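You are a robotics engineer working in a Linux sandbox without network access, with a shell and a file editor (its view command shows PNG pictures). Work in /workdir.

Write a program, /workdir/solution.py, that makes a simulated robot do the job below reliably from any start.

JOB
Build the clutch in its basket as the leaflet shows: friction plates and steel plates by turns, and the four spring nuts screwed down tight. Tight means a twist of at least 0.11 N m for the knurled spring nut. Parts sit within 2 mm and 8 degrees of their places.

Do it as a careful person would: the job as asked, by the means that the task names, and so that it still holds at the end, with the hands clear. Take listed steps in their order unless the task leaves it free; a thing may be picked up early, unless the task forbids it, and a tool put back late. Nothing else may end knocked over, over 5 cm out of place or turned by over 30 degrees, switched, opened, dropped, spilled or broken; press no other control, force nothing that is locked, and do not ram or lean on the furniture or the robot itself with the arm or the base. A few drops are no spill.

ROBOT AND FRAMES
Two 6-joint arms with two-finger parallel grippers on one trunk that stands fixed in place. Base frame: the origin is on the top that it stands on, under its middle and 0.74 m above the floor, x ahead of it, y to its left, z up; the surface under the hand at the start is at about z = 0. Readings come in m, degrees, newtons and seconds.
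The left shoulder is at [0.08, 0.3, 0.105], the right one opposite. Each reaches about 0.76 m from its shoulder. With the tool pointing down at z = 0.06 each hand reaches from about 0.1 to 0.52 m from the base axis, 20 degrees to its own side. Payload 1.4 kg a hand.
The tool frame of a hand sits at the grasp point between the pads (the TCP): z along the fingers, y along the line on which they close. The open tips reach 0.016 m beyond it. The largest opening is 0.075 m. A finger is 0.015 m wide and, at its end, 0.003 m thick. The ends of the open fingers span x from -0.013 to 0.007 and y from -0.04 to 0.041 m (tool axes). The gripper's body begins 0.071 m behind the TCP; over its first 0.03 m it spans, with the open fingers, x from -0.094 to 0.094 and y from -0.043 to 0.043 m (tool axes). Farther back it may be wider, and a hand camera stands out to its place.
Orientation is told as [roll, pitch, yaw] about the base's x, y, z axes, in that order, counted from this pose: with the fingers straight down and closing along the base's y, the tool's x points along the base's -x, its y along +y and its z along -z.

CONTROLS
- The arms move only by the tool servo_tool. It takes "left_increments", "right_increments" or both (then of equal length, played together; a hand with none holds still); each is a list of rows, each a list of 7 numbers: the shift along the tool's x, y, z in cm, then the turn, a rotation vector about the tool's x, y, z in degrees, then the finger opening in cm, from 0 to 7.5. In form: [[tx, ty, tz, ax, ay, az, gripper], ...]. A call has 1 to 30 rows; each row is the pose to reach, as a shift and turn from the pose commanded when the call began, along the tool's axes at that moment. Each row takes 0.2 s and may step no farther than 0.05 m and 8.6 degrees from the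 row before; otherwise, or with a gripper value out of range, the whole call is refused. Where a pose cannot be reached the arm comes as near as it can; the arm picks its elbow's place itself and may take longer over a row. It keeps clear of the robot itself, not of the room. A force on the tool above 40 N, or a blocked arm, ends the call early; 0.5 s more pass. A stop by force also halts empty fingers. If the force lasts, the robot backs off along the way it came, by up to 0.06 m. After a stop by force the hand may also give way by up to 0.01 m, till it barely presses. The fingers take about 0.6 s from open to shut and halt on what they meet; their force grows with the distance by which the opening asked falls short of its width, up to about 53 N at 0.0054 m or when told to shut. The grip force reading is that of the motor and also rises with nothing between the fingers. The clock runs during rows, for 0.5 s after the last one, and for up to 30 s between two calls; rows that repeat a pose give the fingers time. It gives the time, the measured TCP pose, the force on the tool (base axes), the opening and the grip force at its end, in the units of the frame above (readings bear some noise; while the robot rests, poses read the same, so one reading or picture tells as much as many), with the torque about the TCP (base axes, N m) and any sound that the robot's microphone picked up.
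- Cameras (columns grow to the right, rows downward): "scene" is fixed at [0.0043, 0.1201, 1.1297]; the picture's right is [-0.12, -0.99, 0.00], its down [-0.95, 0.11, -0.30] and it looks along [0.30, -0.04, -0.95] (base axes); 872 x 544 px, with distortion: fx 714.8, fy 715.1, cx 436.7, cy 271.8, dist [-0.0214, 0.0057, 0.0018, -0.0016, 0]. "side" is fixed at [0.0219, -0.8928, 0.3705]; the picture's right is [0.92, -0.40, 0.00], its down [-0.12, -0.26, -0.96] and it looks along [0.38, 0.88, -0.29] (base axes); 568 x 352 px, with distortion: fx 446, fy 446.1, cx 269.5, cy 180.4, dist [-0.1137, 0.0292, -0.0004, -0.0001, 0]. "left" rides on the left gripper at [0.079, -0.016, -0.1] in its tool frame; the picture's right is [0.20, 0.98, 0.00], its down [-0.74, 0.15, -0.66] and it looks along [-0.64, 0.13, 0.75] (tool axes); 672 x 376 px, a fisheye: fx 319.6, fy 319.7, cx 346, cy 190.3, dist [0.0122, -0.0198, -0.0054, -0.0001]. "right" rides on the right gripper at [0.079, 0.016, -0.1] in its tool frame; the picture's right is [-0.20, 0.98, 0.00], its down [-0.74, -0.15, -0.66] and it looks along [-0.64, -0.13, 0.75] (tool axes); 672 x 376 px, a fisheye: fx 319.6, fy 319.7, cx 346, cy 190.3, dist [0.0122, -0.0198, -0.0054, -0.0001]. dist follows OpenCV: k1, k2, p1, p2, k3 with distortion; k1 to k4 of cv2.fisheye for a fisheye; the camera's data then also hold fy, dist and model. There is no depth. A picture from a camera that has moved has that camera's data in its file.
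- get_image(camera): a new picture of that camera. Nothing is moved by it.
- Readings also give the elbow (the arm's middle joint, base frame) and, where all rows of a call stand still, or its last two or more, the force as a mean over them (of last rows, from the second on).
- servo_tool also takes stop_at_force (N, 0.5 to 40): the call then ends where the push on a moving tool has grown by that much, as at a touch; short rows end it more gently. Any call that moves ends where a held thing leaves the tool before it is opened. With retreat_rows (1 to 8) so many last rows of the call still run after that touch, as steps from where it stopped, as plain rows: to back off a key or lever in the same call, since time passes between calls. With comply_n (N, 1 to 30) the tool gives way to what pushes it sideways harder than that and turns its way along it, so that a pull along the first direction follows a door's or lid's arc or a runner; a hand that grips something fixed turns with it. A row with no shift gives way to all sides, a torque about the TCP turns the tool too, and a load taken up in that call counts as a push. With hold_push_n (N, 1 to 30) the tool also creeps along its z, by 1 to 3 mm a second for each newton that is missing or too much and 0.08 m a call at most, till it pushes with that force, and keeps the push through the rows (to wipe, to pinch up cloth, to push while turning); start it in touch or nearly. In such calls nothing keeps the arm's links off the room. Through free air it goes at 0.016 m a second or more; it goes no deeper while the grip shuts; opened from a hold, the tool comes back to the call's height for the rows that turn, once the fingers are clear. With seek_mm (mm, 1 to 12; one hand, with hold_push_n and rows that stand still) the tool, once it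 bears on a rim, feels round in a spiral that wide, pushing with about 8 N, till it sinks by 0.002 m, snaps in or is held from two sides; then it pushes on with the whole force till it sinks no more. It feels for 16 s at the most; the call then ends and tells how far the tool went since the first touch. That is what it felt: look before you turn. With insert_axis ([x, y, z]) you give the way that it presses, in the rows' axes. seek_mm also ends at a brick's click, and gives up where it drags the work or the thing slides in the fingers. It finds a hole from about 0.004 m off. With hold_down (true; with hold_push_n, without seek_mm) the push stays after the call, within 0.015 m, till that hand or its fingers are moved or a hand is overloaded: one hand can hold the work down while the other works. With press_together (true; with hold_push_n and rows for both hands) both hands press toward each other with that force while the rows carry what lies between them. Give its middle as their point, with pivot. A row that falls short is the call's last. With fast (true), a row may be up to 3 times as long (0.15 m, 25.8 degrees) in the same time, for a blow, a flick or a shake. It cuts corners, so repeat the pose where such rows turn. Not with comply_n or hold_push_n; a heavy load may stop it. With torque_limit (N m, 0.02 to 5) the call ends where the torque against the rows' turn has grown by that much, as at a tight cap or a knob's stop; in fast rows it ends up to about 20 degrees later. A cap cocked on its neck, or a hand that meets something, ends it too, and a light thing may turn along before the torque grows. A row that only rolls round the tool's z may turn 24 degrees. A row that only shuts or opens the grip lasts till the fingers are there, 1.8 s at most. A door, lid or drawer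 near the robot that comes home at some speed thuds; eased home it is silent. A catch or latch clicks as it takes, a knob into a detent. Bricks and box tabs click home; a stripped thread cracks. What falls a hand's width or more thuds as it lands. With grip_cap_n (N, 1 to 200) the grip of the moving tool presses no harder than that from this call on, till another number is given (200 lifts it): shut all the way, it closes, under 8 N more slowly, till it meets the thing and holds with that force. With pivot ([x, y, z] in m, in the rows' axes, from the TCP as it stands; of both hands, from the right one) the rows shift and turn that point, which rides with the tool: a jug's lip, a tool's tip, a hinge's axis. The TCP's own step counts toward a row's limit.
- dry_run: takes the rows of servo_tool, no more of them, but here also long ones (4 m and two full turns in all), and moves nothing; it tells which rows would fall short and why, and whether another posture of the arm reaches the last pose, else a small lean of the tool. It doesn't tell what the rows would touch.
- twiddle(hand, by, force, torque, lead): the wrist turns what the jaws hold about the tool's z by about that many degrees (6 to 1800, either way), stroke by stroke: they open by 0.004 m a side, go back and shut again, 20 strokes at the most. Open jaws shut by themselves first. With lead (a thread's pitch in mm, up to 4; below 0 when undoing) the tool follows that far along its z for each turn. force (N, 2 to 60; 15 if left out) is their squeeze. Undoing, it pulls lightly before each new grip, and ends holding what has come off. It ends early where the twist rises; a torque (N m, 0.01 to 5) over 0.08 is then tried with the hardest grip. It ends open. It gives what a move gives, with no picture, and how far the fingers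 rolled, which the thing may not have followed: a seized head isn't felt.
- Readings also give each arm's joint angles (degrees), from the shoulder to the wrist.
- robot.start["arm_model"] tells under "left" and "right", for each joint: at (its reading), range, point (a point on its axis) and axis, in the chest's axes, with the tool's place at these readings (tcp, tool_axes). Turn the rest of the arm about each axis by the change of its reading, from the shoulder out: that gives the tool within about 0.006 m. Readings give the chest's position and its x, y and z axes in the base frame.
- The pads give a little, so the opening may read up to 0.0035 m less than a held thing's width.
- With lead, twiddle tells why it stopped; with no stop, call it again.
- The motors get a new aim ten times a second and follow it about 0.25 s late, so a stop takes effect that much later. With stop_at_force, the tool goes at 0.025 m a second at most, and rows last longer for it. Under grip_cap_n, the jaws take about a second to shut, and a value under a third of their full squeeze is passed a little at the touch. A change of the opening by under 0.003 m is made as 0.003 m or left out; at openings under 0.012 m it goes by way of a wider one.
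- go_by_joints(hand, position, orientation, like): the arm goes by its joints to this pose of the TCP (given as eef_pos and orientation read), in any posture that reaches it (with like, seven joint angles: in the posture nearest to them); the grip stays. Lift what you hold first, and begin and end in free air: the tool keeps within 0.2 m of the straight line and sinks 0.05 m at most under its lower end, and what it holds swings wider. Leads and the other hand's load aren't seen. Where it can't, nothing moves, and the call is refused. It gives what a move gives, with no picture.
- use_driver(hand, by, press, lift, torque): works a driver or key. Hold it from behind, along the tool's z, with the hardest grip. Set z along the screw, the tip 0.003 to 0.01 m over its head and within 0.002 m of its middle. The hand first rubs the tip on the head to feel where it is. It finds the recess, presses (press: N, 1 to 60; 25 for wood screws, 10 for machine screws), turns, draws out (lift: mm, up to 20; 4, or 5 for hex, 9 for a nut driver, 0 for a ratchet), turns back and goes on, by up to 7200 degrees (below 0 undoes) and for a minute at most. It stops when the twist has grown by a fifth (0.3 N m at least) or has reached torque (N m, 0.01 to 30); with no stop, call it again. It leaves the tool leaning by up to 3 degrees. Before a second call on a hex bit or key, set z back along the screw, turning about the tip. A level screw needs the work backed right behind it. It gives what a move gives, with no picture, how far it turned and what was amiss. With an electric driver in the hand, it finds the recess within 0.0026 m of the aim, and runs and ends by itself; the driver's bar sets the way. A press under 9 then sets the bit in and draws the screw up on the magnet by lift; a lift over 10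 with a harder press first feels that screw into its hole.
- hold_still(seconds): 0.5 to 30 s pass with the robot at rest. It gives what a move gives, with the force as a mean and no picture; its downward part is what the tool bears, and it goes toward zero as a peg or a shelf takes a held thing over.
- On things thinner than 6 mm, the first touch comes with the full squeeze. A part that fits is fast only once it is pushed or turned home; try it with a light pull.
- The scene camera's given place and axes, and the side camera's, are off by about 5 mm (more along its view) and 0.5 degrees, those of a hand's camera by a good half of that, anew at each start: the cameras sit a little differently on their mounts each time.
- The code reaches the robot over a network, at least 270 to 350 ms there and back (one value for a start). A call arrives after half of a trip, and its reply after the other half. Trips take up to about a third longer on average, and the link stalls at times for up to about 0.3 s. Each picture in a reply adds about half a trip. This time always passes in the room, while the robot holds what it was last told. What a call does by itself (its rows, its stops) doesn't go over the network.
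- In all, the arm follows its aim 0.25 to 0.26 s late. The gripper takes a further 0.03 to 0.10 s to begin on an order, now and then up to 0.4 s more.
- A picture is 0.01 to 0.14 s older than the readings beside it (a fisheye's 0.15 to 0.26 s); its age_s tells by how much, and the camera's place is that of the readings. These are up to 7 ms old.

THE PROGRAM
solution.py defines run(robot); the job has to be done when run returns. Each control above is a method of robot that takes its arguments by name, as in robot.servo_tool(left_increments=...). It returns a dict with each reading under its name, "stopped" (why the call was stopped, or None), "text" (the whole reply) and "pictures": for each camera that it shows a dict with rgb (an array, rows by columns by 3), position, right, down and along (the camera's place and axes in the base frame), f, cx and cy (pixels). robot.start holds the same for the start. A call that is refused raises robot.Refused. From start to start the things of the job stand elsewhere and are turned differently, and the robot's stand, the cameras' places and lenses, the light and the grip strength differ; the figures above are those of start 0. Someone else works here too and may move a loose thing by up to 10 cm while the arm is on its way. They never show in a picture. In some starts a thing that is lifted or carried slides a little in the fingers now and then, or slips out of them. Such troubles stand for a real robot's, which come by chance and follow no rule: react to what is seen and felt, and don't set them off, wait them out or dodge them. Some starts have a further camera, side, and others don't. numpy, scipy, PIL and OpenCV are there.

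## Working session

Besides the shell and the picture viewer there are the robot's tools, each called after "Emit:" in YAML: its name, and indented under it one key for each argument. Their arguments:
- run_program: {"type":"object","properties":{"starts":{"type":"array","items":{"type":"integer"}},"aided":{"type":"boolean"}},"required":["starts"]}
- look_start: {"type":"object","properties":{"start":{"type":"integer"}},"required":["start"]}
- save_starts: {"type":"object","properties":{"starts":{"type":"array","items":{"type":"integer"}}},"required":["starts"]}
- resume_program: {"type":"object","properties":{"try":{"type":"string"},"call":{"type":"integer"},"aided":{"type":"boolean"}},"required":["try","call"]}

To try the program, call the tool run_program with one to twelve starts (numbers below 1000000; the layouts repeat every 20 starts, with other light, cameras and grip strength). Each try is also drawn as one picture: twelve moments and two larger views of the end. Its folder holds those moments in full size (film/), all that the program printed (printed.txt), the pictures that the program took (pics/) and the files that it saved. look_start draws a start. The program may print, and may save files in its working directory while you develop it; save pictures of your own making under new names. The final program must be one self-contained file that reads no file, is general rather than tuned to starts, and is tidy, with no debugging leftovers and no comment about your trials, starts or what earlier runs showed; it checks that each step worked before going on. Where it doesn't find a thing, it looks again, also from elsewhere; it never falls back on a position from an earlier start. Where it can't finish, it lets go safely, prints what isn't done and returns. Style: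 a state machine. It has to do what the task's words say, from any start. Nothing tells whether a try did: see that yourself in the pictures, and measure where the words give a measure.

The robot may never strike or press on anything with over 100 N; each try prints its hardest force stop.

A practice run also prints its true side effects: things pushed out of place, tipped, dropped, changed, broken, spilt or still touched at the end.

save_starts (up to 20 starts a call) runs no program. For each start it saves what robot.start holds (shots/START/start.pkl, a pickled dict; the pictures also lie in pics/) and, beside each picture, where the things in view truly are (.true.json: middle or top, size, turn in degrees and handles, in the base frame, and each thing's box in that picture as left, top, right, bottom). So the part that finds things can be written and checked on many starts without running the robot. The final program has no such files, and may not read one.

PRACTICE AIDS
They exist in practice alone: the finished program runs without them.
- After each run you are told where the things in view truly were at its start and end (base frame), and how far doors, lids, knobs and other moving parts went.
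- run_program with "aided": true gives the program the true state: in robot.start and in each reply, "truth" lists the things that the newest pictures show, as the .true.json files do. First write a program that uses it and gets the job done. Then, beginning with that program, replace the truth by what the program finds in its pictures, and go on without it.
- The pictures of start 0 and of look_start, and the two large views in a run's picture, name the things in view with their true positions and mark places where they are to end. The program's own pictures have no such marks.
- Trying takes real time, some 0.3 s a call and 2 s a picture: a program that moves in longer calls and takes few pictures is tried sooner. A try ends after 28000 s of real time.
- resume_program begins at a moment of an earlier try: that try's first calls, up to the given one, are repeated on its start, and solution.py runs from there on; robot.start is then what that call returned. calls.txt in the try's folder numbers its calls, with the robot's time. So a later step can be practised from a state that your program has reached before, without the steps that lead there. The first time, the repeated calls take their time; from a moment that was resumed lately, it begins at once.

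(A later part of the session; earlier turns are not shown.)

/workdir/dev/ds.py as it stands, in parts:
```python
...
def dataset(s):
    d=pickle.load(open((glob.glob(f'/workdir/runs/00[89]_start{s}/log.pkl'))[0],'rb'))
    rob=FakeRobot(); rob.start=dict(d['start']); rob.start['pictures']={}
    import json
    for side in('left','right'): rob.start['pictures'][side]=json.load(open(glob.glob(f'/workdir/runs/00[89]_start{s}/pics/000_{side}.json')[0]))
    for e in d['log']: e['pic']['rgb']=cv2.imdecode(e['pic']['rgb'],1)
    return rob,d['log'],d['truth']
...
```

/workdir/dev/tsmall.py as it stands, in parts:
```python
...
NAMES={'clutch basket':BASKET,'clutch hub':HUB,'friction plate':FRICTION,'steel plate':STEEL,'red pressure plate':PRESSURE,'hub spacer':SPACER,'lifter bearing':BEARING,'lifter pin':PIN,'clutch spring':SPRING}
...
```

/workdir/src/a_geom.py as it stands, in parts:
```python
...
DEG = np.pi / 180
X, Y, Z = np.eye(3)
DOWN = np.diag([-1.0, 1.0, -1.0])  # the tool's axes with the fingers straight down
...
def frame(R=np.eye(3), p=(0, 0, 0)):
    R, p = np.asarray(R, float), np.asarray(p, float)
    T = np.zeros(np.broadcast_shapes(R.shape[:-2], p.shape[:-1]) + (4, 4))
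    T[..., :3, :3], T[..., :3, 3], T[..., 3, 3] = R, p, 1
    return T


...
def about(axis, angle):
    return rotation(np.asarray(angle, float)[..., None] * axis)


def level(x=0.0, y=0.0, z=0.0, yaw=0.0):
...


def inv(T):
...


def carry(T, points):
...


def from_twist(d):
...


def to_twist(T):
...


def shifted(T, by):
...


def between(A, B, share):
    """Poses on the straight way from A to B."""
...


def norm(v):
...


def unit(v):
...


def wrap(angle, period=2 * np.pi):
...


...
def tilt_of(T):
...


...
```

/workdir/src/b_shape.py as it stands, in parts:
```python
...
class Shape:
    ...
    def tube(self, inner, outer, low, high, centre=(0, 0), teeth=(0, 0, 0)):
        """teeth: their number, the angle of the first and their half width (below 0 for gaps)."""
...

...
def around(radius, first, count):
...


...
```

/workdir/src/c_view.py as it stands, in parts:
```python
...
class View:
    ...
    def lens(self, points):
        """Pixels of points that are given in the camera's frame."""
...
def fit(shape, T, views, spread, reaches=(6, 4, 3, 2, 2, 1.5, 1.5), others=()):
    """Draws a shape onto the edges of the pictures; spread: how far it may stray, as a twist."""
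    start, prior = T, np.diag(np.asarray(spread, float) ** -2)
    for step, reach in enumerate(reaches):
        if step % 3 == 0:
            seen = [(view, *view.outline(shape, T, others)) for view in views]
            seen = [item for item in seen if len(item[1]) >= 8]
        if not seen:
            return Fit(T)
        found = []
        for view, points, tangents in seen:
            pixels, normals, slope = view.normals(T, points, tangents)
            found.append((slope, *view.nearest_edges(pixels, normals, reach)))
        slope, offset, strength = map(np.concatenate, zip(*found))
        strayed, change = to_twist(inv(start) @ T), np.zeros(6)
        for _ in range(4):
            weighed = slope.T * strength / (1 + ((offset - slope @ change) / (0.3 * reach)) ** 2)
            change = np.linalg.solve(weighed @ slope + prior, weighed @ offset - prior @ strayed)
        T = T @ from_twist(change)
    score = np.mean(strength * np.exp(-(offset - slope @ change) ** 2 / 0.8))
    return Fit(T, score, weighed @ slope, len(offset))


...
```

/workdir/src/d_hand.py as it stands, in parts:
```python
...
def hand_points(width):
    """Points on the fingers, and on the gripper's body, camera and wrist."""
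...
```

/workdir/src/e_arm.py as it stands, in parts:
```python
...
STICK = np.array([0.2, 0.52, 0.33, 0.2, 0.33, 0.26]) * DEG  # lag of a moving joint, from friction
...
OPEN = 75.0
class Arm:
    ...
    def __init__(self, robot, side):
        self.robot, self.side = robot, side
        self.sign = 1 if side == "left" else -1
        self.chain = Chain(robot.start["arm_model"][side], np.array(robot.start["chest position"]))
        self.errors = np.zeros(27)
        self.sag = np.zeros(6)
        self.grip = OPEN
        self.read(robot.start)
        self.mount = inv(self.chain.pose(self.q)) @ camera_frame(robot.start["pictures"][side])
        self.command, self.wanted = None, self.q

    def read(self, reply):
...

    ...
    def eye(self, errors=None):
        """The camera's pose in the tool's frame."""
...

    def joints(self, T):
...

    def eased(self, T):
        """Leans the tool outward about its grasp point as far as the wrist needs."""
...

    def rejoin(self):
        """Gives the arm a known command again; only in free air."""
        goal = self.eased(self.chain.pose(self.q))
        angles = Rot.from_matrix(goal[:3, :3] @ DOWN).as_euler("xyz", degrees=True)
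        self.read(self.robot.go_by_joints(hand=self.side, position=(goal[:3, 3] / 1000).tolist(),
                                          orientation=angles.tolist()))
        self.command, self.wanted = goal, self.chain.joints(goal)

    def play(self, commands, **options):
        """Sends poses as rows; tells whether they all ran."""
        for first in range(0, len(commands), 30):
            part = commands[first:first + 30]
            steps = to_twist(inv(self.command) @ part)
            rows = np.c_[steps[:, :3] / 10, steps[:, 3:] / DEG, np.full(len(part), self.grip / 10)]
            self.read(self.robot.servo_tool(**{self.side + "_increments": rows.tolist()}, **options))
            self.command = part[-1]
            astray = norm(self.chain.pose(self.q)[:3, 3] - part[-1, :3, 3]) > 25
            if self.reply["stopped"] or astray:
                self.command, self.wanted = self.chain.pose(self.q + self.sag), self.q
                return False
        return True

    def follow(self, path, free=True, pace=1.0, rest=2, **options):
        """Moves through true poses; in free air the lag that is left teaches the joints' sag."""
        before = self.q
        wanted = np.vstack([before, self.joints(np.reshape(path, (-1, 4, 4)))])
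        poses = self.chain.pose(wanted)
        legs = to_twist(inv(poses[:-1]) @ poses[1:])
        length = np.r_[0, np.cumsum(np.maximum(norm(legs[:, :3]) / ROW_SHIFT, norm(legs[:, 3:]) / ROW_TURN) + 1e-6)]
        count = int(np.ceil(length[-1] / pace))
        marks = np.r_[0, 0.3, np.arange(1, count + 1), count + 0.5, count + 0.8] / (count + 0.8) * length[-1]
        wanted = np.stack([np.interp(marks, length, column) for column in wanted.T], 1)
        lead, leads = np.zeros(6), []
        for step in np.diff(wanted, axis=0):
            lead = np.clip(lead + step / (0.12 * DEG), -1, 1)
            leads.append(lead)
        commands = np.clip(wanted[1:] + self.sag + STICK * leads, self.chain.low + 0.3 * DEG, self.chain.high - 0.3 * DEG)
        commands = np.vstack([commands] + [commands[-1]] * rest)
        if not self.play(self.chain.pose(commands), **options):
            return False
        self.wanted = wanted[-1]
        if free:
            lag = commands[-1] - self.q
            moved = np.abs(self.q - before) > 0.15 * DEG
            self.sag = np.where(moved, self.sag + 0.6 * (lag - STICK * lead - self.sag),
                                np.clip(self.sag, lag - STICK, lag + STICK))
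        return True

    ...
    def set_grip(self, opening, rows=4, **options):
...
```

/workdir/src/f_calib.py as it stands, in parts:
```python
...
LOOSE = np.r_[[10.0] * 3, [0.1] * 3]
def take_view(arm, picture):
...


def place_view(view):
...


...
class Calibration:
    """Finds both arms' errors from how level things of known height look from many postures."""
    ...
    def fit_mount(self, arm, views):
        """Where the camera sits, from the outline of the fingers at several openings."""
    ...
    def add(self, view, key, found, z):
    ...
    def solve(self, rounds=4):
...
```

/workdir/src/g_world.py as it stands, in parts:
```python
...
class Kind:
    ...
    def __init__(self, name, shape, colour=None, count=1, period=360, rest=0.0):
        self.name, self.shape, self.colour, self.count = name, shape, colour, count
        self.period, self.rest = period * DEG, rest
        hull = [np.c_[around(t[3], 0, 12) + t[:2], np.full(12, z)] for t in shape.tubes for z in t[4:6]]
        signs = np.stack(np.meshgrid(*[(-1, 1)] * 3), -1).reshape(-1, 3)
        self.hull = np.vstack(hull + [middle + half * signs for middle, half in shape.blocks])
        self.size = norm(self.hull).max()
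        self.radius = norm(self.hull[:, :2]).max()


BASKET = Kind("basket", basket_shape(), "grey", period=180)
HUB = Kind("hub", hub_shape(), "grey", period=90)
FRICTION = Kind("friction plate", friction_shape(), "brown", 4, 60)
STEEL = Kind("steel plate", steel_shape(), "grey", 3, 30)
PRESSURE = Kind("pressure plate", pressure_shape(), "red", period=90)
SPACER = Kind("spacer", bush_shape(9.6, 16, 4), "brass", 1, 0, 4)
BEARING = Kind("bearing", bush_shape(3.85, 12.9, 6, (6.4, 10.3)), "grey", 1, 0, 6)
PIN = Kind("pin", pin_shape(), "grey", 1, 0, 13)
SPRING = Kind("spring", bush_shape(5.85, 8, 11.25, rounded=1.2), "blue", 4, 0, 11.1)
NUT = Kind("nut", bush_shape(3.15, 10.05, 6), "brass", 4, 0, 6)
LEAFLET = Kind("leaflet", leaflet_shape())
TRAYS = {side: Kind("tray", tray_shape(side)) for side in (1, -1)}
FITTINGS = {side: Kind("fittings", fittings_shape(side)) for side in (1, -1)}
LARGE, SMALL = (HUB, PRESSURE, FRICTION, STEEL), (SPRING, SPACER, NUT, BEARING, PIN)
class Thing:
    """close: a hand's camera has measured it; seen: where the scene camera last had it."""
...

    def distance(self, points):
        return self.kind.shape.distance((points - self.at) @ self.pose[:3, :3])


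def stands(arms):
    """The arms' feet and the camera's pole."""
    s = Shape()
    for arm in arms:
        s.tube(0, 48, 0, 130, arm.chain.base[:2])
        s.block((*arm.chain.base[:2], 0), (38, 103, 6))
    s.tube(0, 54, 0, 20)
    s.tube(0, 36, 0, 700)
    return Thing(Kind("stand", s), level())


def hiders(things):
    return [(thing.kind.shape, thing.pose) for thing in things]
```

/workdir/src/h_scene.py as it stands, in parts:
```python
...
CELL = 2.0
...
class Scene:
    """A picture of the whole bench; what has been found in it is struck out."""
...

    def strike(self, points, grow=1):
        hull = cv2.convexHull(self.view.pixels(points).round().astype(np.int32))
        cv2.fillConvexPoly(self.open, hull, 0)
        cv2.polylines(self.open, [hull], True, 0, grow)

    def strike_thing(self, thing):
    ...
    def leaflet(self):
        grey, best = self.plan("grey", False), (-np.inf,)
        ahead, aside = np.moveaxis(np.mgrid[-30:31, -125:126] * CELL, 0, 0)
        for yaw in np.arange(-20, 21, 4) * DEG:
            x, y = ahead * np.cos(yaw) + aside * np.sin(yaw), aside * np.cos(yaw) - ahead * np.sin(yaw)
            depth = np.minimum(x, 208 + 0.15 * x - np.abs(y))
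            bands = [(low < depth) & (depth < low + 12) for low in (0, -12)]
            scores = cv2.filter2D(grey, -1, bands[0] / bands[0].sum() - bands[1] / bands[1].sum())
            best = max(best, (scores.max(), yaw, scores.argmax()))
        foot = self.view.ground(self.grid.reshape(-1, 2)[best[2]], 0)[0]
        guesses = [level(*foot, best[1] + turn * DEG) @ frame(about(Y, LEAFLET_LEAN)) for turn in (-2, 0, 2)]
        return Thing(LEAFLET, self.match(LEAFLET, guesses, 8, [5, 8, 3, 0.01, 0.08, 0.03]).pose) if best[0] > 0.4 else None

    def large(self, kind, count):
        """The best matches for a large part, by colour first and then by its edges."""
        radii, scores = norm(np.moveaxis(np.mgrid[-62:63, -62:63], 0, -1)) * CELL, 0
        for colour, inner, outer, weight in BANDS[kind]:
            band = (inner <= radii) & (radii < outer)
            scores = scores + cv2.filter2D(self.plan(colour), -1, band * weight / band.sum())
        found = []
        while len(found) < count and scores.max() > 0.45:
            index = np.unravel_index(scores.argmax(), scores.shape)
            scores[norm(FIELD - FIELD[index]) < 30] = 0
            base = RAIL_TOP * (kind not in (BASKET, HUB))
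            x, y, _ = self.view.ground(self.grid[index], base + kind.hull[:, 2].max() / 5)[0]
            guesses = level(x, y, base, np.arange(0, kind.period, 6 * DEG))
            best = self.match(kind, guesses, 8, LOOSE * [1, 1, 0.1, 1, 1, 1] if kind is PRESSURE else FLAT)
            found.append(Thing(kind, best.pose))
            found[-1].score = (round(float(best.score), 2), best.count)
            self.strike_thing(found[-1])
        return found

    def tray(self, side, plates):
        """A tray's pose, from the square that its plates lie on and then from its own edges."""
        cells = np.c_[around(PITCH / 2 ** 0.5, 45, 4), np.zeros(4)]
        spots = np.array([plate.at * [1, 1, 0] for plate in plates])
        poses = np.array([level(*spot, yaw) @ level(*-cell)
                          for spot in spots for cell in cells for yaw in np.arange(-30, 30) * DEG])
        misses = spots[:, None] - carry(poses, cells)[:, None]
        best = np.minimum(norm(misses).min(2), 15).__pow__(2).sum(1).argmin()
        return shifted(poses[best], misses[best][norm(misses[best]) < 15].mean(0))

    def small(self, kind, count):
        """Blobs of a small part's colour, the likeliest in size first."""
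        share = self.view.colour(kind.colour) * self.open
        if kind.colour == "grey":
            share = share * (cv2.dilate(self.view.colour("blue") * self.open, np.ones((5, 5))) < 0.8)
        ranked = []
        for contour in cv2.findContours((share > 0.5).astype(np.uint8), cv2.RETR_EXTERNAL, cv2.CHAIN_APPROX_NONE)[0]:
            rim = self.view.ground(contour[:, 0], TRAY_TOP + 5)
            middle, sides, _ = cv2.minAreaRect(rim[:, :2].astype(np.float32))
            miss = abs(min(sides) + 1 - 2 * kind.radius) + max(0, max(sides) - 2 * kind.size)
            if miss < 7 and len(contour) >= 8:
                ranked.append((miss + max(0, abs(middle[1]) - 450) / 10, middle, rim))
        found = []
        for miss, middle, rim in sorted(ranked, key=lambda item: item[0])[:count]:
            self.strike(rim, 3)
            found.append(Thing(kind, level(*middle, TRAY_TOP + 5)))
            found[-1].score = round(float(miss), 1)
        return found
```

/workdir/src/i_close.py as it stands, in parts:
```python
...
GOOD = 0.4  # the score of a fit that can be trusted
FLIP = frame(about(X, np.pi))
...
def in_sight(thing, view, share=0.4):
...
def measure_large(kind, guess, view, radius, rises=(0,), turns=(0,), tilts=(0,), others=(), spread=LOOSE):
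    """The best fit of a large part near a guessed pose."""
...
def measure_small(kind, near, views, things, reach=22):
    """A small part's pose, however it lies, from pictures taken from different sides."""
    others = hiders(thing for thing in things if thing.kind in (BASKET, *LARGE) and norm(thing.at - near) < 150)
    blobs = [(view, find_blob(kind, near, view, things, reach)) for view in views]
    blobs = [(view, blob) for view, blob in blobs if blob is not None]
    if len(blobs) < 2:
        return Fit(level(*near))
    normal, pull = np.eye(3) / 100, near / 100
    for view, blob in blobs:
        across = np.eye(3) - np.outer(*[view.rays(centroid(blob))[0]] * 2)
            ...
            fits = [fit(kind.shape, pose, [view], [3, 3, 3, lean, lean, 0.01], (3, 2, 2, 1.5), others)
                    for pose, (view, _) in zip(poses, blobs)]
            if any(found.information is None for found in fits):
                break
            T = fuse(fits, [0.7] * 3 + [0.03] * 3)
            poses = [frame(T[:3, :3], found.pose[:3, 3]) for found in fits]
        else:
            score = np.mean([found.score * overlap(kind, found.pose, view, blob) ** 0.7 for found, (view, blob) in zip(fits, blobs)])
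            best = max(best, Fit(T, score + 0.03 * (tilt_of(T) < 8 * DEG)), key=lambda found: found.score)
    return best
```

View /workdir/tmp/a.png

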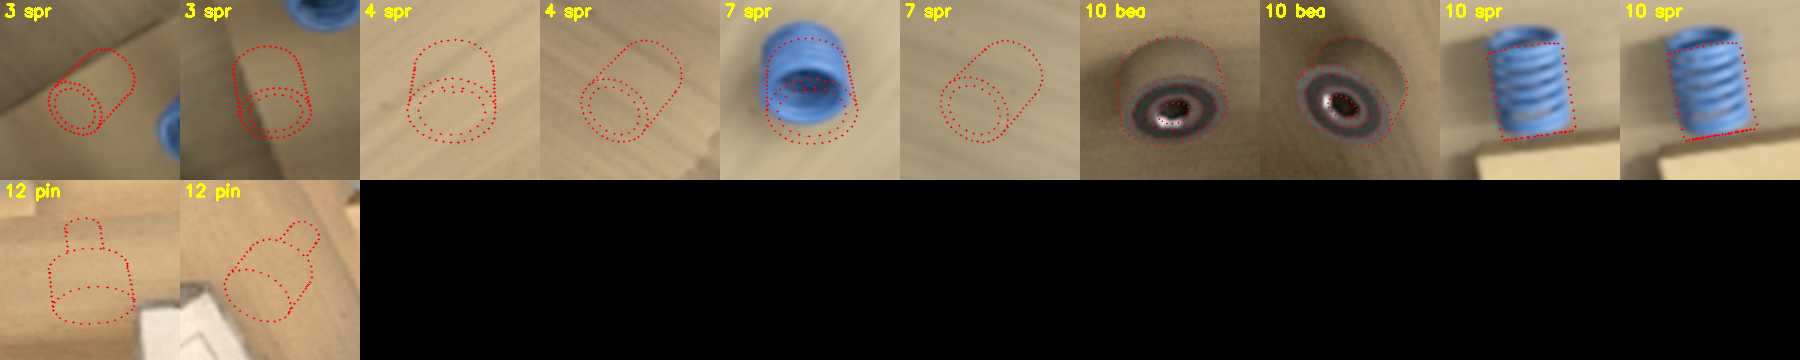

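```bash
cd /workdir; python3 - <<'E'
p='src/e_arm.py'; t=open(p).read()
t=t.replace('''            astray = norm(self.chain.pose(self.q)[:3, 3] - part[-1, :3, 3]) > 25
            if self.reply["stopped"] or astray:
                self.command, self.wanted = self.chain.pose(self.q + self.sag), self.q
                return False''','''            lag = to_twist(inv(part[-1]) @ self.chain.pose(self.q))
            if self.reply["stopped"] or norm(lag[:3]) > 28 or norm(lag[3:]) > 6 * DEG:
                self.command, self.wanted = self.chain.pose(self.q), self.q
                self.sure = False
                return False''')
t=t.replace('''        self.command, self.wanted = None, self.q
''','''        self.command, self.wanted, self.sure = None, self.q, False
''')
t=t.replace('''        self.command, self.wanted = goal, self.chain.joints(goal)
''','''        self.command, self.wanted, self.sure = goal, self.chain.joints(goal), True
''')
t=t.replace('''                                np.clip(self.sag, lag - STICK, lag + STICK))
''','''                                np.clip(self.sag, lag - STICK, lag + STICK)).clip(-2.5 * DEG, 2.5 * DEG)
''')
t=t.replace('''    def rejoin(self):''','''    def strain(self, T):
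        """What it costs to come near the joints' ends with a pose; infinite beyond them."""
        q = self.joints(T)
        margin = np.minimum(self.chain.margin(q), q[..., 2] - 8 * DEG) / DEG
        return np.where(margin > 2.5, np.maximum(8 - margin, 0) ** 2 / 60, np.inf)

    def rejoin(self):''')
open(p,'w').write(t)
p='src/g_world.py'; t=open(p).read()
t=t.replace("hull = [np.c_[around(t[3], 0, 12) + t[:2], np.full(12, z)] for t in shape.tubes for z in t[4:6]]",
"rims = [(around(tube[3], 0, 12 if tube[3] < 20 else 24) + tube[:2], z) for tube in shape.tubes for z in tube[4:6]]\n        hull = [np.insert(rim, 2, z, 1) for rim, z in rims]")
t=t.replace('''    def distance(self, points):
        return self.kind.shape.distance((points - self.at) @ self.pose[:3, :3])
''','''    def distance(self, points):
        if self.kind in SMALL and not self.close:
            return np.maximum(norm((points - self.at)[..., :2]) - self.kind.size, points[..., 2] - TRAY_TOP - 2 * self.kind.size)
        return self.kind.shape.distance((points - self.at) @ self.pose[:3, :3])

    def bounds(self):
        if self.kind in SMALL:
            return self.at - 2 * self.kind.size, self.at + 2 * self.kind.size
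        hull = carry(self.pose, self.kind.hull)
        return hull.min(0) - 1, hull.max(0) + 1


def gaps(things, points, reach, slack=0.0):
    """The least distance of each set of points from the bench and from each thing, up to reach."""
    found = [(points[..., 2] - slack).min(-1)]
    slack = np.broadcast_to(slack, points.shape[:-1])
    first, last = points.reshape(-1, 3).min(0), points.reshape(-1, 3).max(0)
    for thing in things:
        low, high = thing.bounds() + np.array([[-1], [1]]) * (reach + slack.max())
        if (low < last).all() and (high > first).all():
            near = ((points > low) & (points < high)).all(-1)
            distances = np.full(near.shape, float(reach))
            distances[near] = thing.distance(points[near]) - slack[near]
            found.append(distances.min(-1))
    return np.minimum(found, reach)
''')
t=t.replace('''    s.tube(0, 54, 0, 20)''','''    s.tube(0, 54, 0, 20)''')
open(p,'w').write(t)
p='src/i_close.py'; t=open(p).read()
t=t.replace("score + 0.03 * (tilt_of(T) < 8 * DEG)","score + 0.03 * (abs(wrap(tilt_of(T), 90 * DEG)) < 8 * DEG)")
t+='''

def resting(kind, T, trays):
    """Sets a measured small part down on the surface under it, squarely if it stands or lies."""
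    axis = T[:3, 2] * (-1 if kind is not PIN and T[2, 2] < 0 else 1)
    tilt, heading = np.arccos(np.clip(axis[2], -1, 1)), np.arctan2(axis[1], axis[0])
    if abs(wrap(tilt, 90 * DEG)) < 8 * DEG:
        tilt -= wrap(tilt, 90 * DEG)
    T = level(*T[:3, 3], heading) @ frame(about(Y, tilt))
    lowest = carry(T, kind.hull)[:, 2].min()
    on_tray = min(tray.distance(T[:3, 3] * [1, 1, 0]) for tray in trays)
    floors = [z for z, there in ((0, on_tray > -8), (TRAY_TOP, on_tray < 6)) if there]
    rise = min((z - lowest for z in floors), key=abs)
    return shifted(T, Z * rise * (abs(rise) < 5.5))
'''
open(p,'w').write(t)
E
cat > src/j_plan.py <<'E'
from i_close import *


# ---------------------------------------------------------------- choosing a grasp

def side_grips(kind, width, low, high, tilts, places=(level(),), step=2.0, extra=0.0):
    """Ways to pinch a part across the y axis of each place, on the line from low to high along its z.

    Each is the tool's pose in the part's frame, the part's width there, and a cost.
    """
    grips, line = [], np.linspace(low, high, 17)[:, None] * Z
    offsets = np.stack(np.meshgrid(np.arange(-4, 5, 2), 0, np.arange(TIP - 13.5, TIP + 7, step)), -1).reshape(-1, 3)
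    fingers = np.vstack([hand_points(width)[0], hand_points(width + 6)[0]])
    for tilt in tilts:
        tools = frame(about(Y, tilt * DEG) @ DOWN, Z * (low + high) / 2) @ frame(p=-offsets)
        x, _, z = np.moveaxis(carry(inv(tools), line), -1, 0)
        inside = np.minimum.reduce([TIP + 1 - z, FINGER_BACK - x, 0.72 * (x - np.interp(-z, -FINGER[:, 0], FINGER[:, 1]))])
        hold = np.clip(inside / 3.5, 0, 1).mean(1) * (high - low) / min(high - low, 10)
        costs = 2.5 * np.maximum(1 - hold, 0) + 0.02 * np.abs(offsets[:, 0]) + 0.01 * np.abs(offsets[:, 2] - 9) + extra
        for place in places:
            good = (hold > 0.33) & (kind.shape.distance(carry(place @ tools, fingers)).min(1) > -0.9)
            grips += [(place @ tool, width, cost) for tool, cost in zip(tools[good], costs[good])]
    return grips


def rim_grips(kind, inner, outer, thick, turn, extra=0.0):
    places = [level(yaw=turn * DEG) @ level((inner + outer) / 2, yaw=side * np.pi / 2) for side in (1, -1)]
    return [grip for grip in side_grips(kind, outer - inner, 0, thick, range(-20, 21, 10), places, 1.0, extra)
            if carry(grip[0], Z[None] * TIP)[0, 2] > -4.5]


def round_grips(kind, low, high, step=2.0):
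    return side_grips(kind, 2 * kind.radius, low, high, range(-90, 91, 10), step=step)


def end_grips(kind):
    across = frame(np.array([Y, Z, X]).T)
    return side_grips(kind, 2 * kind.hull[:, 2].max(), -kind.radius + 1, kind.radius - 1, [0], [across, FLIP @ across], extra=0.5)


def all_grips():
    return {
        SPACER: round_grips(SPACER, -4, 4, 1.0),
        HUB: side_grips(HUB, 68, 38, 56, range(-30, 31, 10), [level(yaw=45 * DEG)], 4.0),
        FRICTION: rim_grips(FRICTION, 41.9, 60, 3, 0) + rim_grips(FRICTION, 41.9, 53.3, 3, 30, 0.5),
        STEEL: rim_grips(STEEL, 38.35, 53, 2, 0),
        PRESSURE: side_grips(PRESSURE, 35.2, 10, 24, range(-30, 31, 10), level(yaw=np.arange(0, 90, 15) * DEG), 3.0),
        BEARING: round_grips(BEARING, -6, 6),
        PIN: round_grips(PIN, 0, 11),
        SPRING: round_grips(SPRING, -10, 10) + end_grips(SPRING),
        NUT: round_grips(NUT, -6, 6) + end_grips(NUT)}


def turns_of(kind):
    return level(yaw=np.arange(0, 2 * np.pi - 0.01, kind.period or 15 * DEG))


def hand_cloud(*widths):
    """Points on the hand at these openings, and the further room that each point needs."""
    fingers = np.vstack([hand_points(width)[0] for width in widths])
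    body = hand_points(widths[0])[1]
    return np.vstack([fingers, body]), np.r_[np.zeros(len(fingers)), np.full(len(body), 6.0)]


def awkwardness(arm, tools, steepest):
    """The cost of poses for their lean and for the arm's posture; infinite where it cannot take them."""
    lean = np.arccos(np.clip(-tools[..., 2, 2], -1, 1)) / DEG
    costs = np.full(lean.shape, np.inf)
    tried = lean < steepest
    if tried.any():
        poses = tools[tried]
        camera = (poses @ arm.mount)[:, :3, 3]
        wrist = poses[:, :3, 3] - poses[:, :3, :3] @ arm.chain.hand
        room = np.minimum(norm((camera - arm.chain.base)[:, :2]) - np.interp(camera[:, 2], [100, 160], [165, 125]),
                          norm((wrist - arm.chain.base)[:, :2]) - 135)
        costs[tried] = (lean[tried] / 38) ** 2 + arm.strain(poses) + np.where(room > 0, np.maximum(25 - room, 0) / 50, np.inf)
    return costs


def crowding(things, tools, widths, least, ample):
    """The cost of poses for what is near the hand; infinite where less than the least room is left."""
    points, slack = hand_cloud(*widths)
    room = gaps(things, carry(tools, points) + 1.5 * Z, ample, slack)
    return np.where(room.min(0) > least, (((ample - room) / (ample - least)) ** 2).sum(0), np.inf)


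class Move:
    """A part's way in one grasp: pick and goal are its poses, grip is the tool's pose in its frame."""

    def __init__(self, cost, arm=None, pick=None, grip=None, width=None, gap=None, goal=None):
        self.cost, self.arm, self.pick, self.grip, self.width, self.gap, self.goal = cost, arm, pick, grip, width, gap, goal


def plan_move(arms, thing, grips, things, goals, goal_costs, hover, steepest, banned=()):
    """The cheapest grasp that suits both where the part is and one of its goal poses."""
    picks = thing.pose @ turns_of(thing.kind)
    if thing.kind in SMALL and thing.kind is not PIN:
        picks = np.concatenate([picks, picks @ FLIP])
    tools, widths, own = map(np.array, zip(*grips))
    options = []
    for arm in arms:
        taking = awkwardness(arm, picks @ tools[:, None], 50) + own[:, None]
        for tool in banned:
            apart = to_twist(inv(tool) @ picks @ tools[:, None])
            taking += 1.5 * ((norm(apart[..., :3]) < 15) & (norm(apart[..., 3:]) < 25 * DEG))
        usable = np.isfinite(taking).any(1)
        giving = awkwardness(arm, goals @ tools[usable, None], steepest) + goal_costs
        options += [(take.min() + give.min(), arm, k, take, give) for k, take, give in zip(np.flatnonzero(usable), taking[usable], giving)]
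    best = Move(np.inf)
    for bound, arm, k, take, give in sorted(options, key=lambda option: option[0]):
        if bound >= best.cost:
            break
        choices = []
        for gap, extra in ((min(6, (OPEN - widths[k]) / 2), 0), (3, 0.6)):
            tried = np.flatnonzero(take + give.min() + extra < best.cost)
            if len(tried):
                costs = take[tried] + extra + crowding(things, picks[tried] @ tools[k], (widths[k] + 2 * gap, widths[k]), 1.8, 4.5)
                choices.append((costs.min(), gap, tried[costs.argmin()]))
        cost, gap, pick = min(choices)
        tried = np.flatnonzero(give + cost < best.cost)
        if len(tried):
            placed = goals[tried] @ tools[k]
            raised = shifted(placed, np.maximum(hover - goals[tried, 2, 3], 0)[:, None] * Z)
            costs = cost + give[tried] + arm.strain(raised) + crowding(things, placed, (widths[k] + 4, widths[k]), 0.6, 2.5)
            if costs.min() < best.cost:
                best = Move(costs.min(), arm, picks[pick], tools[k], widths[k], gap, goals[tried[costs.argmin()]])
    return best
E
cat > src/k_hand.py <<'E'
from j_plan import *


# ---------------------------------------------------------------- an arm at work

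class Trouble(Exception):
    """A step did not go as it should."""


STANCES = np.array(np.meshgrid([0, 12, 25, 38], [-20, 0, 20], np.arange(-105, 106, 35), [170, 205, 250])).reshape(4, -1)


class Hand(Arm):
    """An arm that finds its way among the things on the bench, looks at them and carries them."""

    def __init__(self, robot, side, things):
        super().__init__(robot, side)
        self.things = things
        self.load, self.held = None, None  # the part in the fingers, and its pose in the tool's frame
        self.margin = 35.0
        self.parked = False

    def obstacles(self):
        return [thing for thing in self.things if thing is not self.load]

    def cloud(self):
        points = hand_cloud(max(self.width, self.grip))[0]
        return np.vstack([points, carry(self.held, self.load.kind.hull)]) if self.load else points

    def go(self, path, **options):
        self.parked = False
        if not self.follow(path, **options):
            raise Trouble(f"the {self.side} arm stopped short: {self.reply['stopped'] or 'out of its reach'}")

    def straight(self, goal, **options):
        self.go(self.eased(between(self.pose(), goal, np.linspace(0.2, 1, 5))), **options)

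    def travel(self, goal):
        """Goes to a pose in an arc over whatever is in between."""
        start = self.pose()
        way = to_twist(inv(start) @ goal)
        count = 4 + int(max(norm(way[:3]) / 15, norm(way[3:]) / (7 * DEG)))
        path = self.pose(np.linspace(self.q, self.joints(goal), count))
        out = (path[:, :3, 3] - self.chain.base) * [1, 1, 0]
        bulge = np.clip(215 - norm(out), 0, 8 * np.minimum(np.arange(count), np.arange(count)[::-1]))
        path = shifted(path, unit(out) * bulge[:, None])
        lifts = np.arange(0, 190, 10.0)
        room = gaps(self.obstacles(), carry(self.eased(shifted(path[:, None], lifts[:, None] * Z)), self.cloud()), self.margin).min(0)
        heights = path[:, 2, 3] + lifts[room.argmax(1)]
        heights = np.maximum.reduce([heights, np.r_[heights[1:], 0], np.r_[0, heights[:-1]]])
        for _ in range(count * count):
            heights[1:-1] = np.maximum(heights[1:-1], (heights[2:] + heights[:-2]) / 2)
        path[:, 2, 3] = heights
        path, pace = self.eased(path), 0.7 if self.load else 1.0
        if heights[0] > start[2, 3] + 8:
            self.straight(path[0], pace=pace, rest=0)
        if heights[-1] > goal[2, 3] + 8:
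            self.go(path, pace=pace, rest=0)
            self.straight(goal, pace=0.5)
        else:
            self.go(np.concatenate([path[:-1], [goal]]), pace=pace)

    def facing(self, target, lean=0, sway=0, roll=0):
        heading = np.arctan2(*(target - self.chain.base)[1::-1])
        return about(Z, heading) @ about(Y, -lean * DEG) @ about(X, sway * DEG) @ about(Z, roll * DEG) @ DOWN

    def park(self):
        if not self.parked:
            spot = np.array([20, self.sign * 540, 170.0])
            self.travel(self.eased(frame(self.facing(spot, 10), spot)))
            self.parked = True

    def snap(self):
        return take_view(self, self.robot.get_image(camera=self.side)["pictures"][self.side])

    def look(self, target, unlike=(), wish=None, farther=0):
        """Takes a picture of a point: steeply and from another side than the given views, or as wished."""
        lean, sway, roll, distance = STANCES
        R = self.facing(target, lean, sway, roll)
        sight = R @ unit(np.array([-0.45, 0.09 * self.sign, 0.89]))
        eyes = target - sight * (distance + farther)[:, None]
        poses = frame(R, eyes - R @ self.eye()[:3, 3])
        costs = 0.2 * awkwardness(self, poses, 50) + (distance - 170) / 60
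        if wish is None:
            costs += (np.arccos(-sight[:, 2]) / (45 * DEG)) ** 2 + 0.15 * norm(self.joints(poses) - self.q) + np.abs(sway) / 80
        else:
            costs += np.abs(lean - wish[0]) / 15 + np.abs(roll - wish[1]) / 35 + np.abs(sway) / 10
        for view in unlike:
            costs += np.maximum(45 - np.arccos(np.clip(sight @ unit(target - view.pose[:3, 3]), -1, 1)) / DEG, 0) / 10
        rays = target + (eyes - target)[:, None] * np.linspace(0.12, 0.8, 18)[:, None]
        tall = [thing for thing in self.things if thing.kind not in SMALL and norm((thing.at - target)[:2]) > 20]
        costs += 0.3 * (8 - gaps(tall, rays, 8).min(0))
        costs[gaps(self.obstacles(), carry(poses, self.cloud()), self.margin).min(0) < self.margin] = np.inf
        if not np.isfinite(costs.min()):
            raise Trouble(f"the {self.side} hand cannot look at {target.round()}")
        self.travel(poses[costs.argmin()])
        return self.snap()

    def settle(self, goal, point, tolerance):
        """Comes down to a pose, and again from above until this point of the tool is near enough its place."""
        for attempt in range(6):
            if attempt or self.pose()[2, 3] < goal[2, 3] + 4:
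                self.straight(shifted(goal, 7 * Z), pace=0.25, rest=0)
            self.straight(goal, pace=0.12)
            miss = (carry(goal, point[None]) - carry(self.pose(), point[None]))[0]
            if norm(miss[:2]) < tolerance * (1 + 0.1 * attempt) and abs(miss[2]) < 1.5:
                return

    def squeeze(self, width):
        """Shuts the fingers gently on something this wide; tells whether they hold it."""
        self.set_grip(width + 2, 2)
        self.set_grip(0, 4)
        return self.holds(width)

    def holds(self, width):
        return -4.5 < self.width - width < 2
E
cat > src/l_job.py <<'E'
from k_hand import *


# ---------------------------------------------------------------- the job

class Step:
    """A part and its place. seat: its pose on the anchor; entry: the height over the seat at which
    it starts to engage; drops: the heights over the seat at which it may be let go."""

    def __init__(self, kind, anchor, seat, entry, drops, drop_cost, tolerance):
        self.kind, self.anchor, self.seat, self.entry = kind, anchor, seat, entry
        self.drops, self.drop_cost, self.tolerance = np.array(drops, float), drop_cost, tolerance


def leaflet_steps():
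    steps = [Step(SPACER, BASKET, level(z=36), 37, [1, 8, 15, 22, 28], 0.03, 1.0),
             Step(HUB, BASKET, level(z=40), 30, [1, 6], 0.2, 0.7)]
    height = 44.4
    for kind in (FRICTION, STEEL) * 3 + (FRICTION,):
        seat = level(z=height) if kind is FRICTION else level(z=height - 40)
        steps.append(Step(kind, BASKET if kind is FRICTION else HUB, seat, 70 - height, np.arange(66, 76) - height, 0.2, 0.6))
        height += 3 if kind is FRICTION else 2
    steps += [Step(PRESSURE, HUB, level(z=25.4), 39, [1, 6, 10, 14, 18, 22], 0.06, 0.5),
              Step(BEARING, PRESSURE, level(z=22), 8, [0.5, 2, 4], 0.3, 0.5),
              Step(PIN, BEARING, level(z=6), 13, [0.5, 3, 6], 0.15, 0.4)]
    steps += [Step(SPRING, HUB, level(*post, 44.5), 31, [1, 6, 11, 16], 0.05, 0.5) for post in POSTS]
    return steps + [Step(NUT, HUB, level(*post, 62.5), 7.5, [4], 0, 0.4) for post in POSTS]


class Job:
    """Each state is a method that returns the next one."""

    def __init__(self, robot):
        self.robot = robot
        self.things, self.built = [], []
        self.hands = [Hand(robot, side, self.things) for side in ("left", "right")]
        self.things.append(stands(self.hands))
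        self.steps, self.grips = leaflet_steps(), all_grips()
        self.correction = np.eye(4)
        self.banned, self.troubles = [], 0

    def run(self):
        state = self.set_out
        while state:
            try:
                state = state()
            except Trouble as trouble:
                print(f"{state.__name__}: {trouble}")
                state = None

    def of_kind(self, *kinds):
        return [thing for thing in self.things if thing.kind in kinds]

    def loose(self, *kinds):
        return [thing for thing in self.of_kind(*kinds) if thing not in self.built]

    @property
    def step(self):
        return self.steps[len(self.built) - 1]

    def anchor(self, kind):
        return next(thing for thing in self.built if thing.kind is kind)

    def overview(self):
        for hand in self.hands:
            hand.park()
        return Scene(self.robot.get_image(camera="scene")["pictures"]["scene"], self.correction, self.hands)

    def lay_out(self, scene):
        """Finds everything afresh in the scene camera's picture."""
        leaflet = scene.leaflet()
        if leaflet:
            scene.strike_thing(leaflet)
        self.built = scene.large(BASKET, 1)
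        if not leaflet or not self.built:
            raise Trouble("the leaflet or the basket is not to be seen")
        self.things[1:] = [leaflet] + self.built
        self.find_loose(scene)
        for side, kind in ((1, FRICTION), (-1, STEEL)):
            if self.loose(kind):
                pose = scene.tray(side, self.loose(kind))
                self.things += [Thing(TRAYS[side], pose), Thing(FITTINGS[side], pose)]

    def find_loose(self, scene):
        """Brings the loose parts up to date; those that have not stirred keep what is known of them."""
        for thing in self.built + self.of_kind(LEAFLET):
            scene.strike_thing(thing)
        for kind in LARGE + SMALL:
            count, known = kind.count - len(self.of_kind(kind)) + len(self.loose(kind)), self.loose(kind)
            self.things[:] = [thing for thing in self.things if thing not in known]
            for thing in (scene.large if kind in LARGE else scene.small)(kind, count) if count else []:
                self.things.append(next((old for old in known if old.close and norm((old.seen - thing.seen)[:2]) < 3), thing))

    def set_out(self):
        """Clears the scene camera's view and finds the things."""
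        for hand in self.hands:
            hand.rejoin()
            hand.straight(shifted(hand.pose(), 50 * Z), rest=0)
        self.scene = self.overview()
        self.lay_out(self.scene)
        return self.calibrate

    def calibrate(self):
        """Each hand looks at the large parts in several postures, to learn where it truly is."""
        calibration = Calibration(self.hands)
        marks = self.of_kind(BASKET, HUB, FRICTION, STEEL)
        for hand in self.hands:
            near = sorted(self.loose(FRICTION, STEEL, PRESSURE), key=lambda thing: norm(thing.at - hand.chain.base))[:4]
            basket = self.built[0].at + 35 * Z
            views = []
            for target, wish, opening in zip([thing.at for thing in near] + [basket] * 4 + [self.loose(HUB)[0].at + 30 * Z],
                                             [(0, -70), (12, 70), (0, 0), (25, -35), (0, -70), (25, 0), (0, 70), (0, 0), (25, 0)],
                                             [75, 40, 15, 55] + [75] * 5):
                hand.grip = opening
                views.append(hand.look(target, wish=(wish[0], wish[1] * hand.sign), farther=20))
            hand.park()
            calibration.fit_mount(hand, views[:6])
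            for view in views:
                place_view(view)
                known = {sighting[0] for sighting in calibration.sightings[hand]}
                for thing in marks:
                    if in_sight(thing, view):
                        wide = thing not in known or len(calibration.sightings[hand]) < 4
                        found = measure_large(thing.kind, thing.pose, view, *((36, (-8, 0, 8), (-3, 0, 3)) if wide else (15,)))
                        if found.score > GOOD:
                            calibration.add(view, thing, found, RAIL_TOP * (thing.kind in (FRICTION, STEEL)))
                calibration.solve(2)
                for thing in calibration.places:
                    thing.pose = calibration.place(thing)
            if len(calibration.sightings[hand]) < 7:
                raise Trouble(f"the {hand.side} hand's camera made out too little")
        calibration.solve()
        places = [calibration.place(thing) for thing in calibration.places]
        self.correction = self.scene.realigned([thing.seen for thing in calibration.places], [T[:3, 3] for T in places])
        basket = calibration.place(self.built[0])
        self.lay_out(self.overview())
        self.built[0].pose = basket
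        for hand in self.hands:
            hand.margin = 14.0
        return self.choose

    def survey(self):
        self.find_loose(self.overview())
        return self.choose

    def choose(self):
        """Picks the handiest loose part of the kind that is due."""
        if len(self.built) > len(self.steps):
            return None
        pairs = [(thing, hand) for thing in self.loose(self.step.kind) for hand in self.hands]
        if not pairs:
            raise Trouble(f"no {self.step.kind.name} is to be seen")
        self.part, self.hand = min(pairs, key=lambda pair: abs(norm((pair[0].at - pair[1].chain.base)[:2]) - 280))
        return self.inspect

    def inspect(self):
        """Measures the part from close by, with its small neighbours."""
        hand, part = self.hand, self.part
        hand.grip = OPEN
        if part.kind in LARGE:
            view = hand.look(part.at + part.kind.hull[:, 2].mean() * Z, farther=15)
            tilts = (0, 8, 16) if part.kind is PRESSURE else (0,)
            found = measure_large(part.kind, part.pose, view, 12, (-4, 4), (-10, -5, 0, 5, 10), tilts)
            if found.score < GOOD:
                raise Trouble(f"the {part.kind.name} is not where it was")
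            part.pose, part.close = found.pose, True
            return self.plan
        views = [hand.look(part.at)]
        views.append(hand.look(part.at, views))
        for thing in self.loose(*SMALL):
            if norm(thing.at - part.at) < 60:
                found = measure_small(thing.kind, thing.at, views, self.things, 14)
                if found.score > 0.3:
                    thing.pose, thing.close = resting(thing.kind, found.pose, self.of_kind(*TRAYS.values())), True
                elif thing is part:
                    raise Trouble(f"the {part.kind.name} is not where it was")
        return self.plan

    def seat(self):
        return self.anchor(self.step.anchor).pose @ self.step.seat

    def free_spot(self):
        """A bare place on the bench that both hands reach."""
        spots = np.array([[x, y, 6.0] for x in range(120, 211, 15) for y in range(-150, 151, 15)])
        room = gaps([thing for thing in self.things if thing is not self.part], spots[:, None] + 0.0, 60)[1:].min(0)
        return spots[np.argmax(room - 0.05 * np.abs(spots[:, 1]) + 0.02 * spots[:, 0])] * [1, 1, 0]

    def plan(self):
        """Finds a grasp that takes the part to its place, or else to where a better one can be had."""
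        part, step, kind = self.part, self.step, self.part.kind
        things = [thing for thing in self.things if thing is not part]
        turns = turns_of(kind)
        goals = (self.seat() @ level(z=step.drops)[:, None] @ turns).reshape(-1, 4, 4)
        costs = np.repeat((step.drops - step.drops.min()) * step.drop_cost, len(turns))
        self.move = plan_move(self.hands, part, self.grips[kind], things, goals, costs,
                              self.seat()[2, 3] + step.entry + 12, 60 if kind is PIN else 42, self.banned)
        self.final = True
        if not np.isfinite(self.move.cost) and kind in SMALL:
            self.final, spot = False, self.free_spot()
            leeway = {SPRING: 24, PIN: 0}.get(kind, 36)
            for tips in ([tip for tip in range(-36, 37, 12) if abs(tip) <= leeway and leeway], [-90, 90]):
                poses = [frame(about(Y, tip * DEG)) for tip in tips]
                poses = [shifted(T, Z * (0.5 - carry(T, kind.hull)[:, 2].min())) for T in poses]
                if poses and not np.isfinite(self.move.cost):
                    goals = (level(*spot) @ turns @ np.array(poses)[:, None]).reshape(-1, 4, 4)
                    costs = np.repeat((wrap(np.array(tips), 90) / max(leeway, 1)) ** 2, len(turns))
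                    self.move = plan_move(self.hands, part, self.grips[kind], things, goals, costs, 0, 50, self.banned)
        if not np.isfinite(self.move.cost):
            raise Trouble(f"no way to grasp the {kind.name}")
        if self.move.arm is not self.hand:
            self.hand.park()
            self.hand = self.move.arm
        return self.pick

    def pick(self):
        """Looks once more from just above the part, takes it and lifts it."""
        hand, move, part, kind = self.hand, self.move, self.part, self.part.kind
        hand.grip = min(OPEN, move.width + 2 * move.gap)
        hand.travel(hand.eased(move.pick @ move.grip @ frame(p=-38 * Z)))
        view = hand.snap()
        others = hiders(thing for thing in self.of_kind(BASKET, *LARGE) if thing is not part and norm(thing.at - part.at) < 150)
        found = measure_large(kind, move.pick, view, 6, others=others, spread=LOOSE if kind in LARGE else [3, 3, 0.3, 0.02, 0.02, 0.01])
        if found.score < 0.3:
            raise Trouble(f"the {kind.name} is not where it was")
        tool = found.pose @ move.grip
        self.banned.append(tool)
        hand.straight(tool @ frame(p=-20 * Z), pace=0.4, rest=0)
        hand.straight(tool, pace=0.2, free=False)
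        if not hand.squeeze(move.width):
            raise Trouble(f"the fingers missed the {kind.name}")
        hand.load, hand.held = part, inv(hand.pose()) @ found.pose
        hand.held[1, 3] = inv(move.grip)[1, 3] if kind in SMALL else hand.held[1, 3]
        hand.straight(shifted(hand.pose(), 30 * Z), pace=0.25, rest=0)
        if not hand.holds(move.width):
            raise Trouble(f"the {kind.name} slipped out")
        return self.align if self.final else self.set_aside

    def set_aside(self):
        """Puts the part down on a bare place, to take it anew."""
        hand, move = self.hand, self.move
        hand.travel(hand.eased(shifted(move.goal @ inv(hand.held), 25 * Z)))
        hand.straight(move.goal @ inv(hand.held), pace=0.2, free=False)
        self.let_go(move.width + 10)
        self.part.pose, self.part.close = level(*move.goal[:2, 3], 10), False
        self.banned = []
        return self.inspect

    def let_go(self, opening):
        hand = self.hand
        hand.set_grip(opening, 6)
        hand.load = None
        hand.straight(hand.pose() @ frame(p=-25 * Z), pace=0.25, rest=0)

    def register(self, view, *kinds):
        """Fits the basket and these built parts in a picture; gives what takes their poses to the hand's frame."""
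        hand, basket = self.hand, self.built[0]
        load = [(hand.load.kind.shape, hand.pose() @ hand.held)] if hand.load else []
        found = measure_large(BASKET, basket.pose, view, 9, (-4, 0, 4), others=hiders(self.built[1:]) + load)
        if found.score < 0.3:
            raise Trouble("the basket is not to be made out")
        offset = found.pose @ inv(basket.pose)
        for thing in [thing for thing in self.built[1:] if thing.kind in kinds]:
            others = [(other.kind.shape, offset @ other.pose) for other in self.built if other is not thing] + load
            found = measure_large(thing.kind, offset @ thing.pose, view, 3, turns=(-6, -3, 0, 3, 6) if thing.kind.period else (0,),
                                  others=others, spread=[1, 1, 0.1, 0.002, 0.002, 0.05 if thing.kind.period else 0.001])
            if found.score > 0.3:
                thing.pose = inv(offset) @ found.pose
        return offset

    def measure_load(self, view):
        hand, kind = self.hand, self.part.kind
        tool = hand.pose()
        found = measure_large(kind, tool @ hand.held, view, 4, spread=LOOSE / 2 if kind in LARGE else [1, 0.5, 0.6, 0.02, 0.05, 0.001])
        if found.score < 0.25:
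            raise Trouble(f"the {kind.name} is not to be made out in the fingers")
        hand.held = inv(tool) @ found.pose

    def align(self):
        """Brings the part just over its place, by pictures that show both."""
        hand, step, kind = self.hand, self.step, self.part.kind
        self.turn = inv(self.seat()) @ self.move.goal
        self.drop, self.turn[2, 3] = self.turn[2, 3], 0
        over = max(step.entry + 2.5, self.drop)
        hand.travel(self.seat() @ level(z=step.entry + 14) @ self.turn @ inv(hand.held))
        for attempt in range(6):
            if not hand.holds(self.move.width):
                raise Trouble(f"the {kind.name} slipped out")
            view = hand.snap()
            self.measure_load(view)
            self.target = self.register(view, step.anchor) @ self.seat() @ self.turn
            foot = carry(hand.held, Z[None] * kind.hull[:, 2].min())[0]
            miss = to_twist(inv(self.target @ level(z=over)) @ hand.pose() @ hand.held)
            aside = carry(inv(self.target) @ hand.pose(), foot[None])[0, :2]
            if attempt and norm(aside) < step.tolerance * (1 + 0.1 * attempt) and abs(miss[2]) < 2 and norm(miss[3:]) < (1 if kind in LARGE else 3) * DEG:
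                return self.lower
            hand.settle(self.target @ level(z=over) @ inv(hand.held), foot, 0.7 * step.tolerance)
        raise Trouble(f"the {kind.name} could not be lined up")

    def lower(self):
        """Lowers the part into its place and lets go."""
        hand, kind = self.hand, self.part.kind
        goal = self.target @ level(z=self.drop) @ inv(hand.held)
        if hand.pose()[2, 3] > goal[2, 3] + 1:
            hand.straight(goal, pace=0.07, free=False)
        self.lag = hand.pose()[2, 3] - goal[2, 3]
        hand.snap()
        if kind is NUT:
            return None
        self.let_go(self.move.width + 4)
        return self.check

    def check(self):
        """Looks whether the part sits in its place."""
        hand, part = self.hand, self.part
        hand.grip = OPEN
        view = hand.look(self.seat()[:3, 3])
        offset = self.register(view, self.step.anchor)
        others = [(other.kind.shape, offset @ other.pose) for other in self.built]
        found = measure_large(part.kind, offset @ self.seat(), view, 3, (0, 4), others=others,
                              spread=[3, 3, 3, 0.05, 0.05, 0.05 if part.kind.period else 0.001])
        self.miss = to_twist(inv(offset @ self.seat()) @ found.pose)
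        part.pose, part.close = self.seat() @ level(*self.miss[:2], 0, self.miss[5]), True
        self.built.append(part)
        self.banned = []
        return self.survey


def run(robot):
    Job(robot).run()
E
python3 - <<'E'
p='/workdir/src/h_scene.py'; t=open(p).read()
t=t.replace('''    def strike(self, points''','''    def realigned(self, seen, true):
        """The change of the camera's pose that shows the true places where things were seen."""
        pixels, change, spread = self.view.pixels(np.array(seen)), np.zeros(6), np.r_[[8] * 3, [0.012] * 3]
        for _ in range(4):
            trials = self.view.pose @ from_twist(change + np.vstack([np.zeros(6), np.diag(spread) * 1e-3]))
            misses = (self.view.lens(carry(inv(trials), np.array(true))) - pixels).reshape(7, -1) / 0.6
            slope = (misses[1:] - misses[0]) * 1e3
            weighed = slope / (1 + (misses[0] - np.median(misses[0].reshape(-1, 2), 0).repeat(len(pixels)).reshape(2, -1).T.ravel()) ** 2 / 25)
            change -= spread * np.linalg.solve(weighed @ slope.T + np.eye(6), weighed @ misses[0] + change / spread)
        return from_twist(change)

    def strike(self, points''',1)
t=t.replace("            found[-1].score = (round(float(best.score), 2), best.count)\n","").replace("            found[-1].score = round(float(miss), 1)\n","")
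t=t.replace("""            weighed = slope / (1 + (misses[0] - np.median(misses[0].reshape(-1, 2), 0).repeat(len(pixels)).reshape(2, -1).T.ravel()) ** 2 / 25)
""","""            weighed = slope / (1 + misses[0] ** 2 / 9 * (attempt > 0))
""").replace("""        for _ in range(4):
            trials""","""        for attempt in range(8):
            trials""")
t=t.replace("np.minimum(norm(misses).min(2), 15).__pow__(2).sum(1).argmin()","(np.minimum(norm(misses).min(2), 15) ** 2).sum(1).argmin()")
t=t.replace("np.moveaxis(np.mgrid[-30:31, -125:126] * CELL, 0, 0)","np.mgrid[-30:31, -125:126] * CELL")
open(p,'w').write(t)
E
cat > tmp/t.py <<'E'
import sys; sys.path.insert(0,'/workdir/dev')
from ds import *
from l_job import *
import l_job
CAL=pickle.load(open('/workdir/dev/cal.pkl','rb'))
from tsmall import NAMES
def tilt(T): return np.arccos(-T[2,2])/DEG
for st in map(int,sys.argv[1:]):
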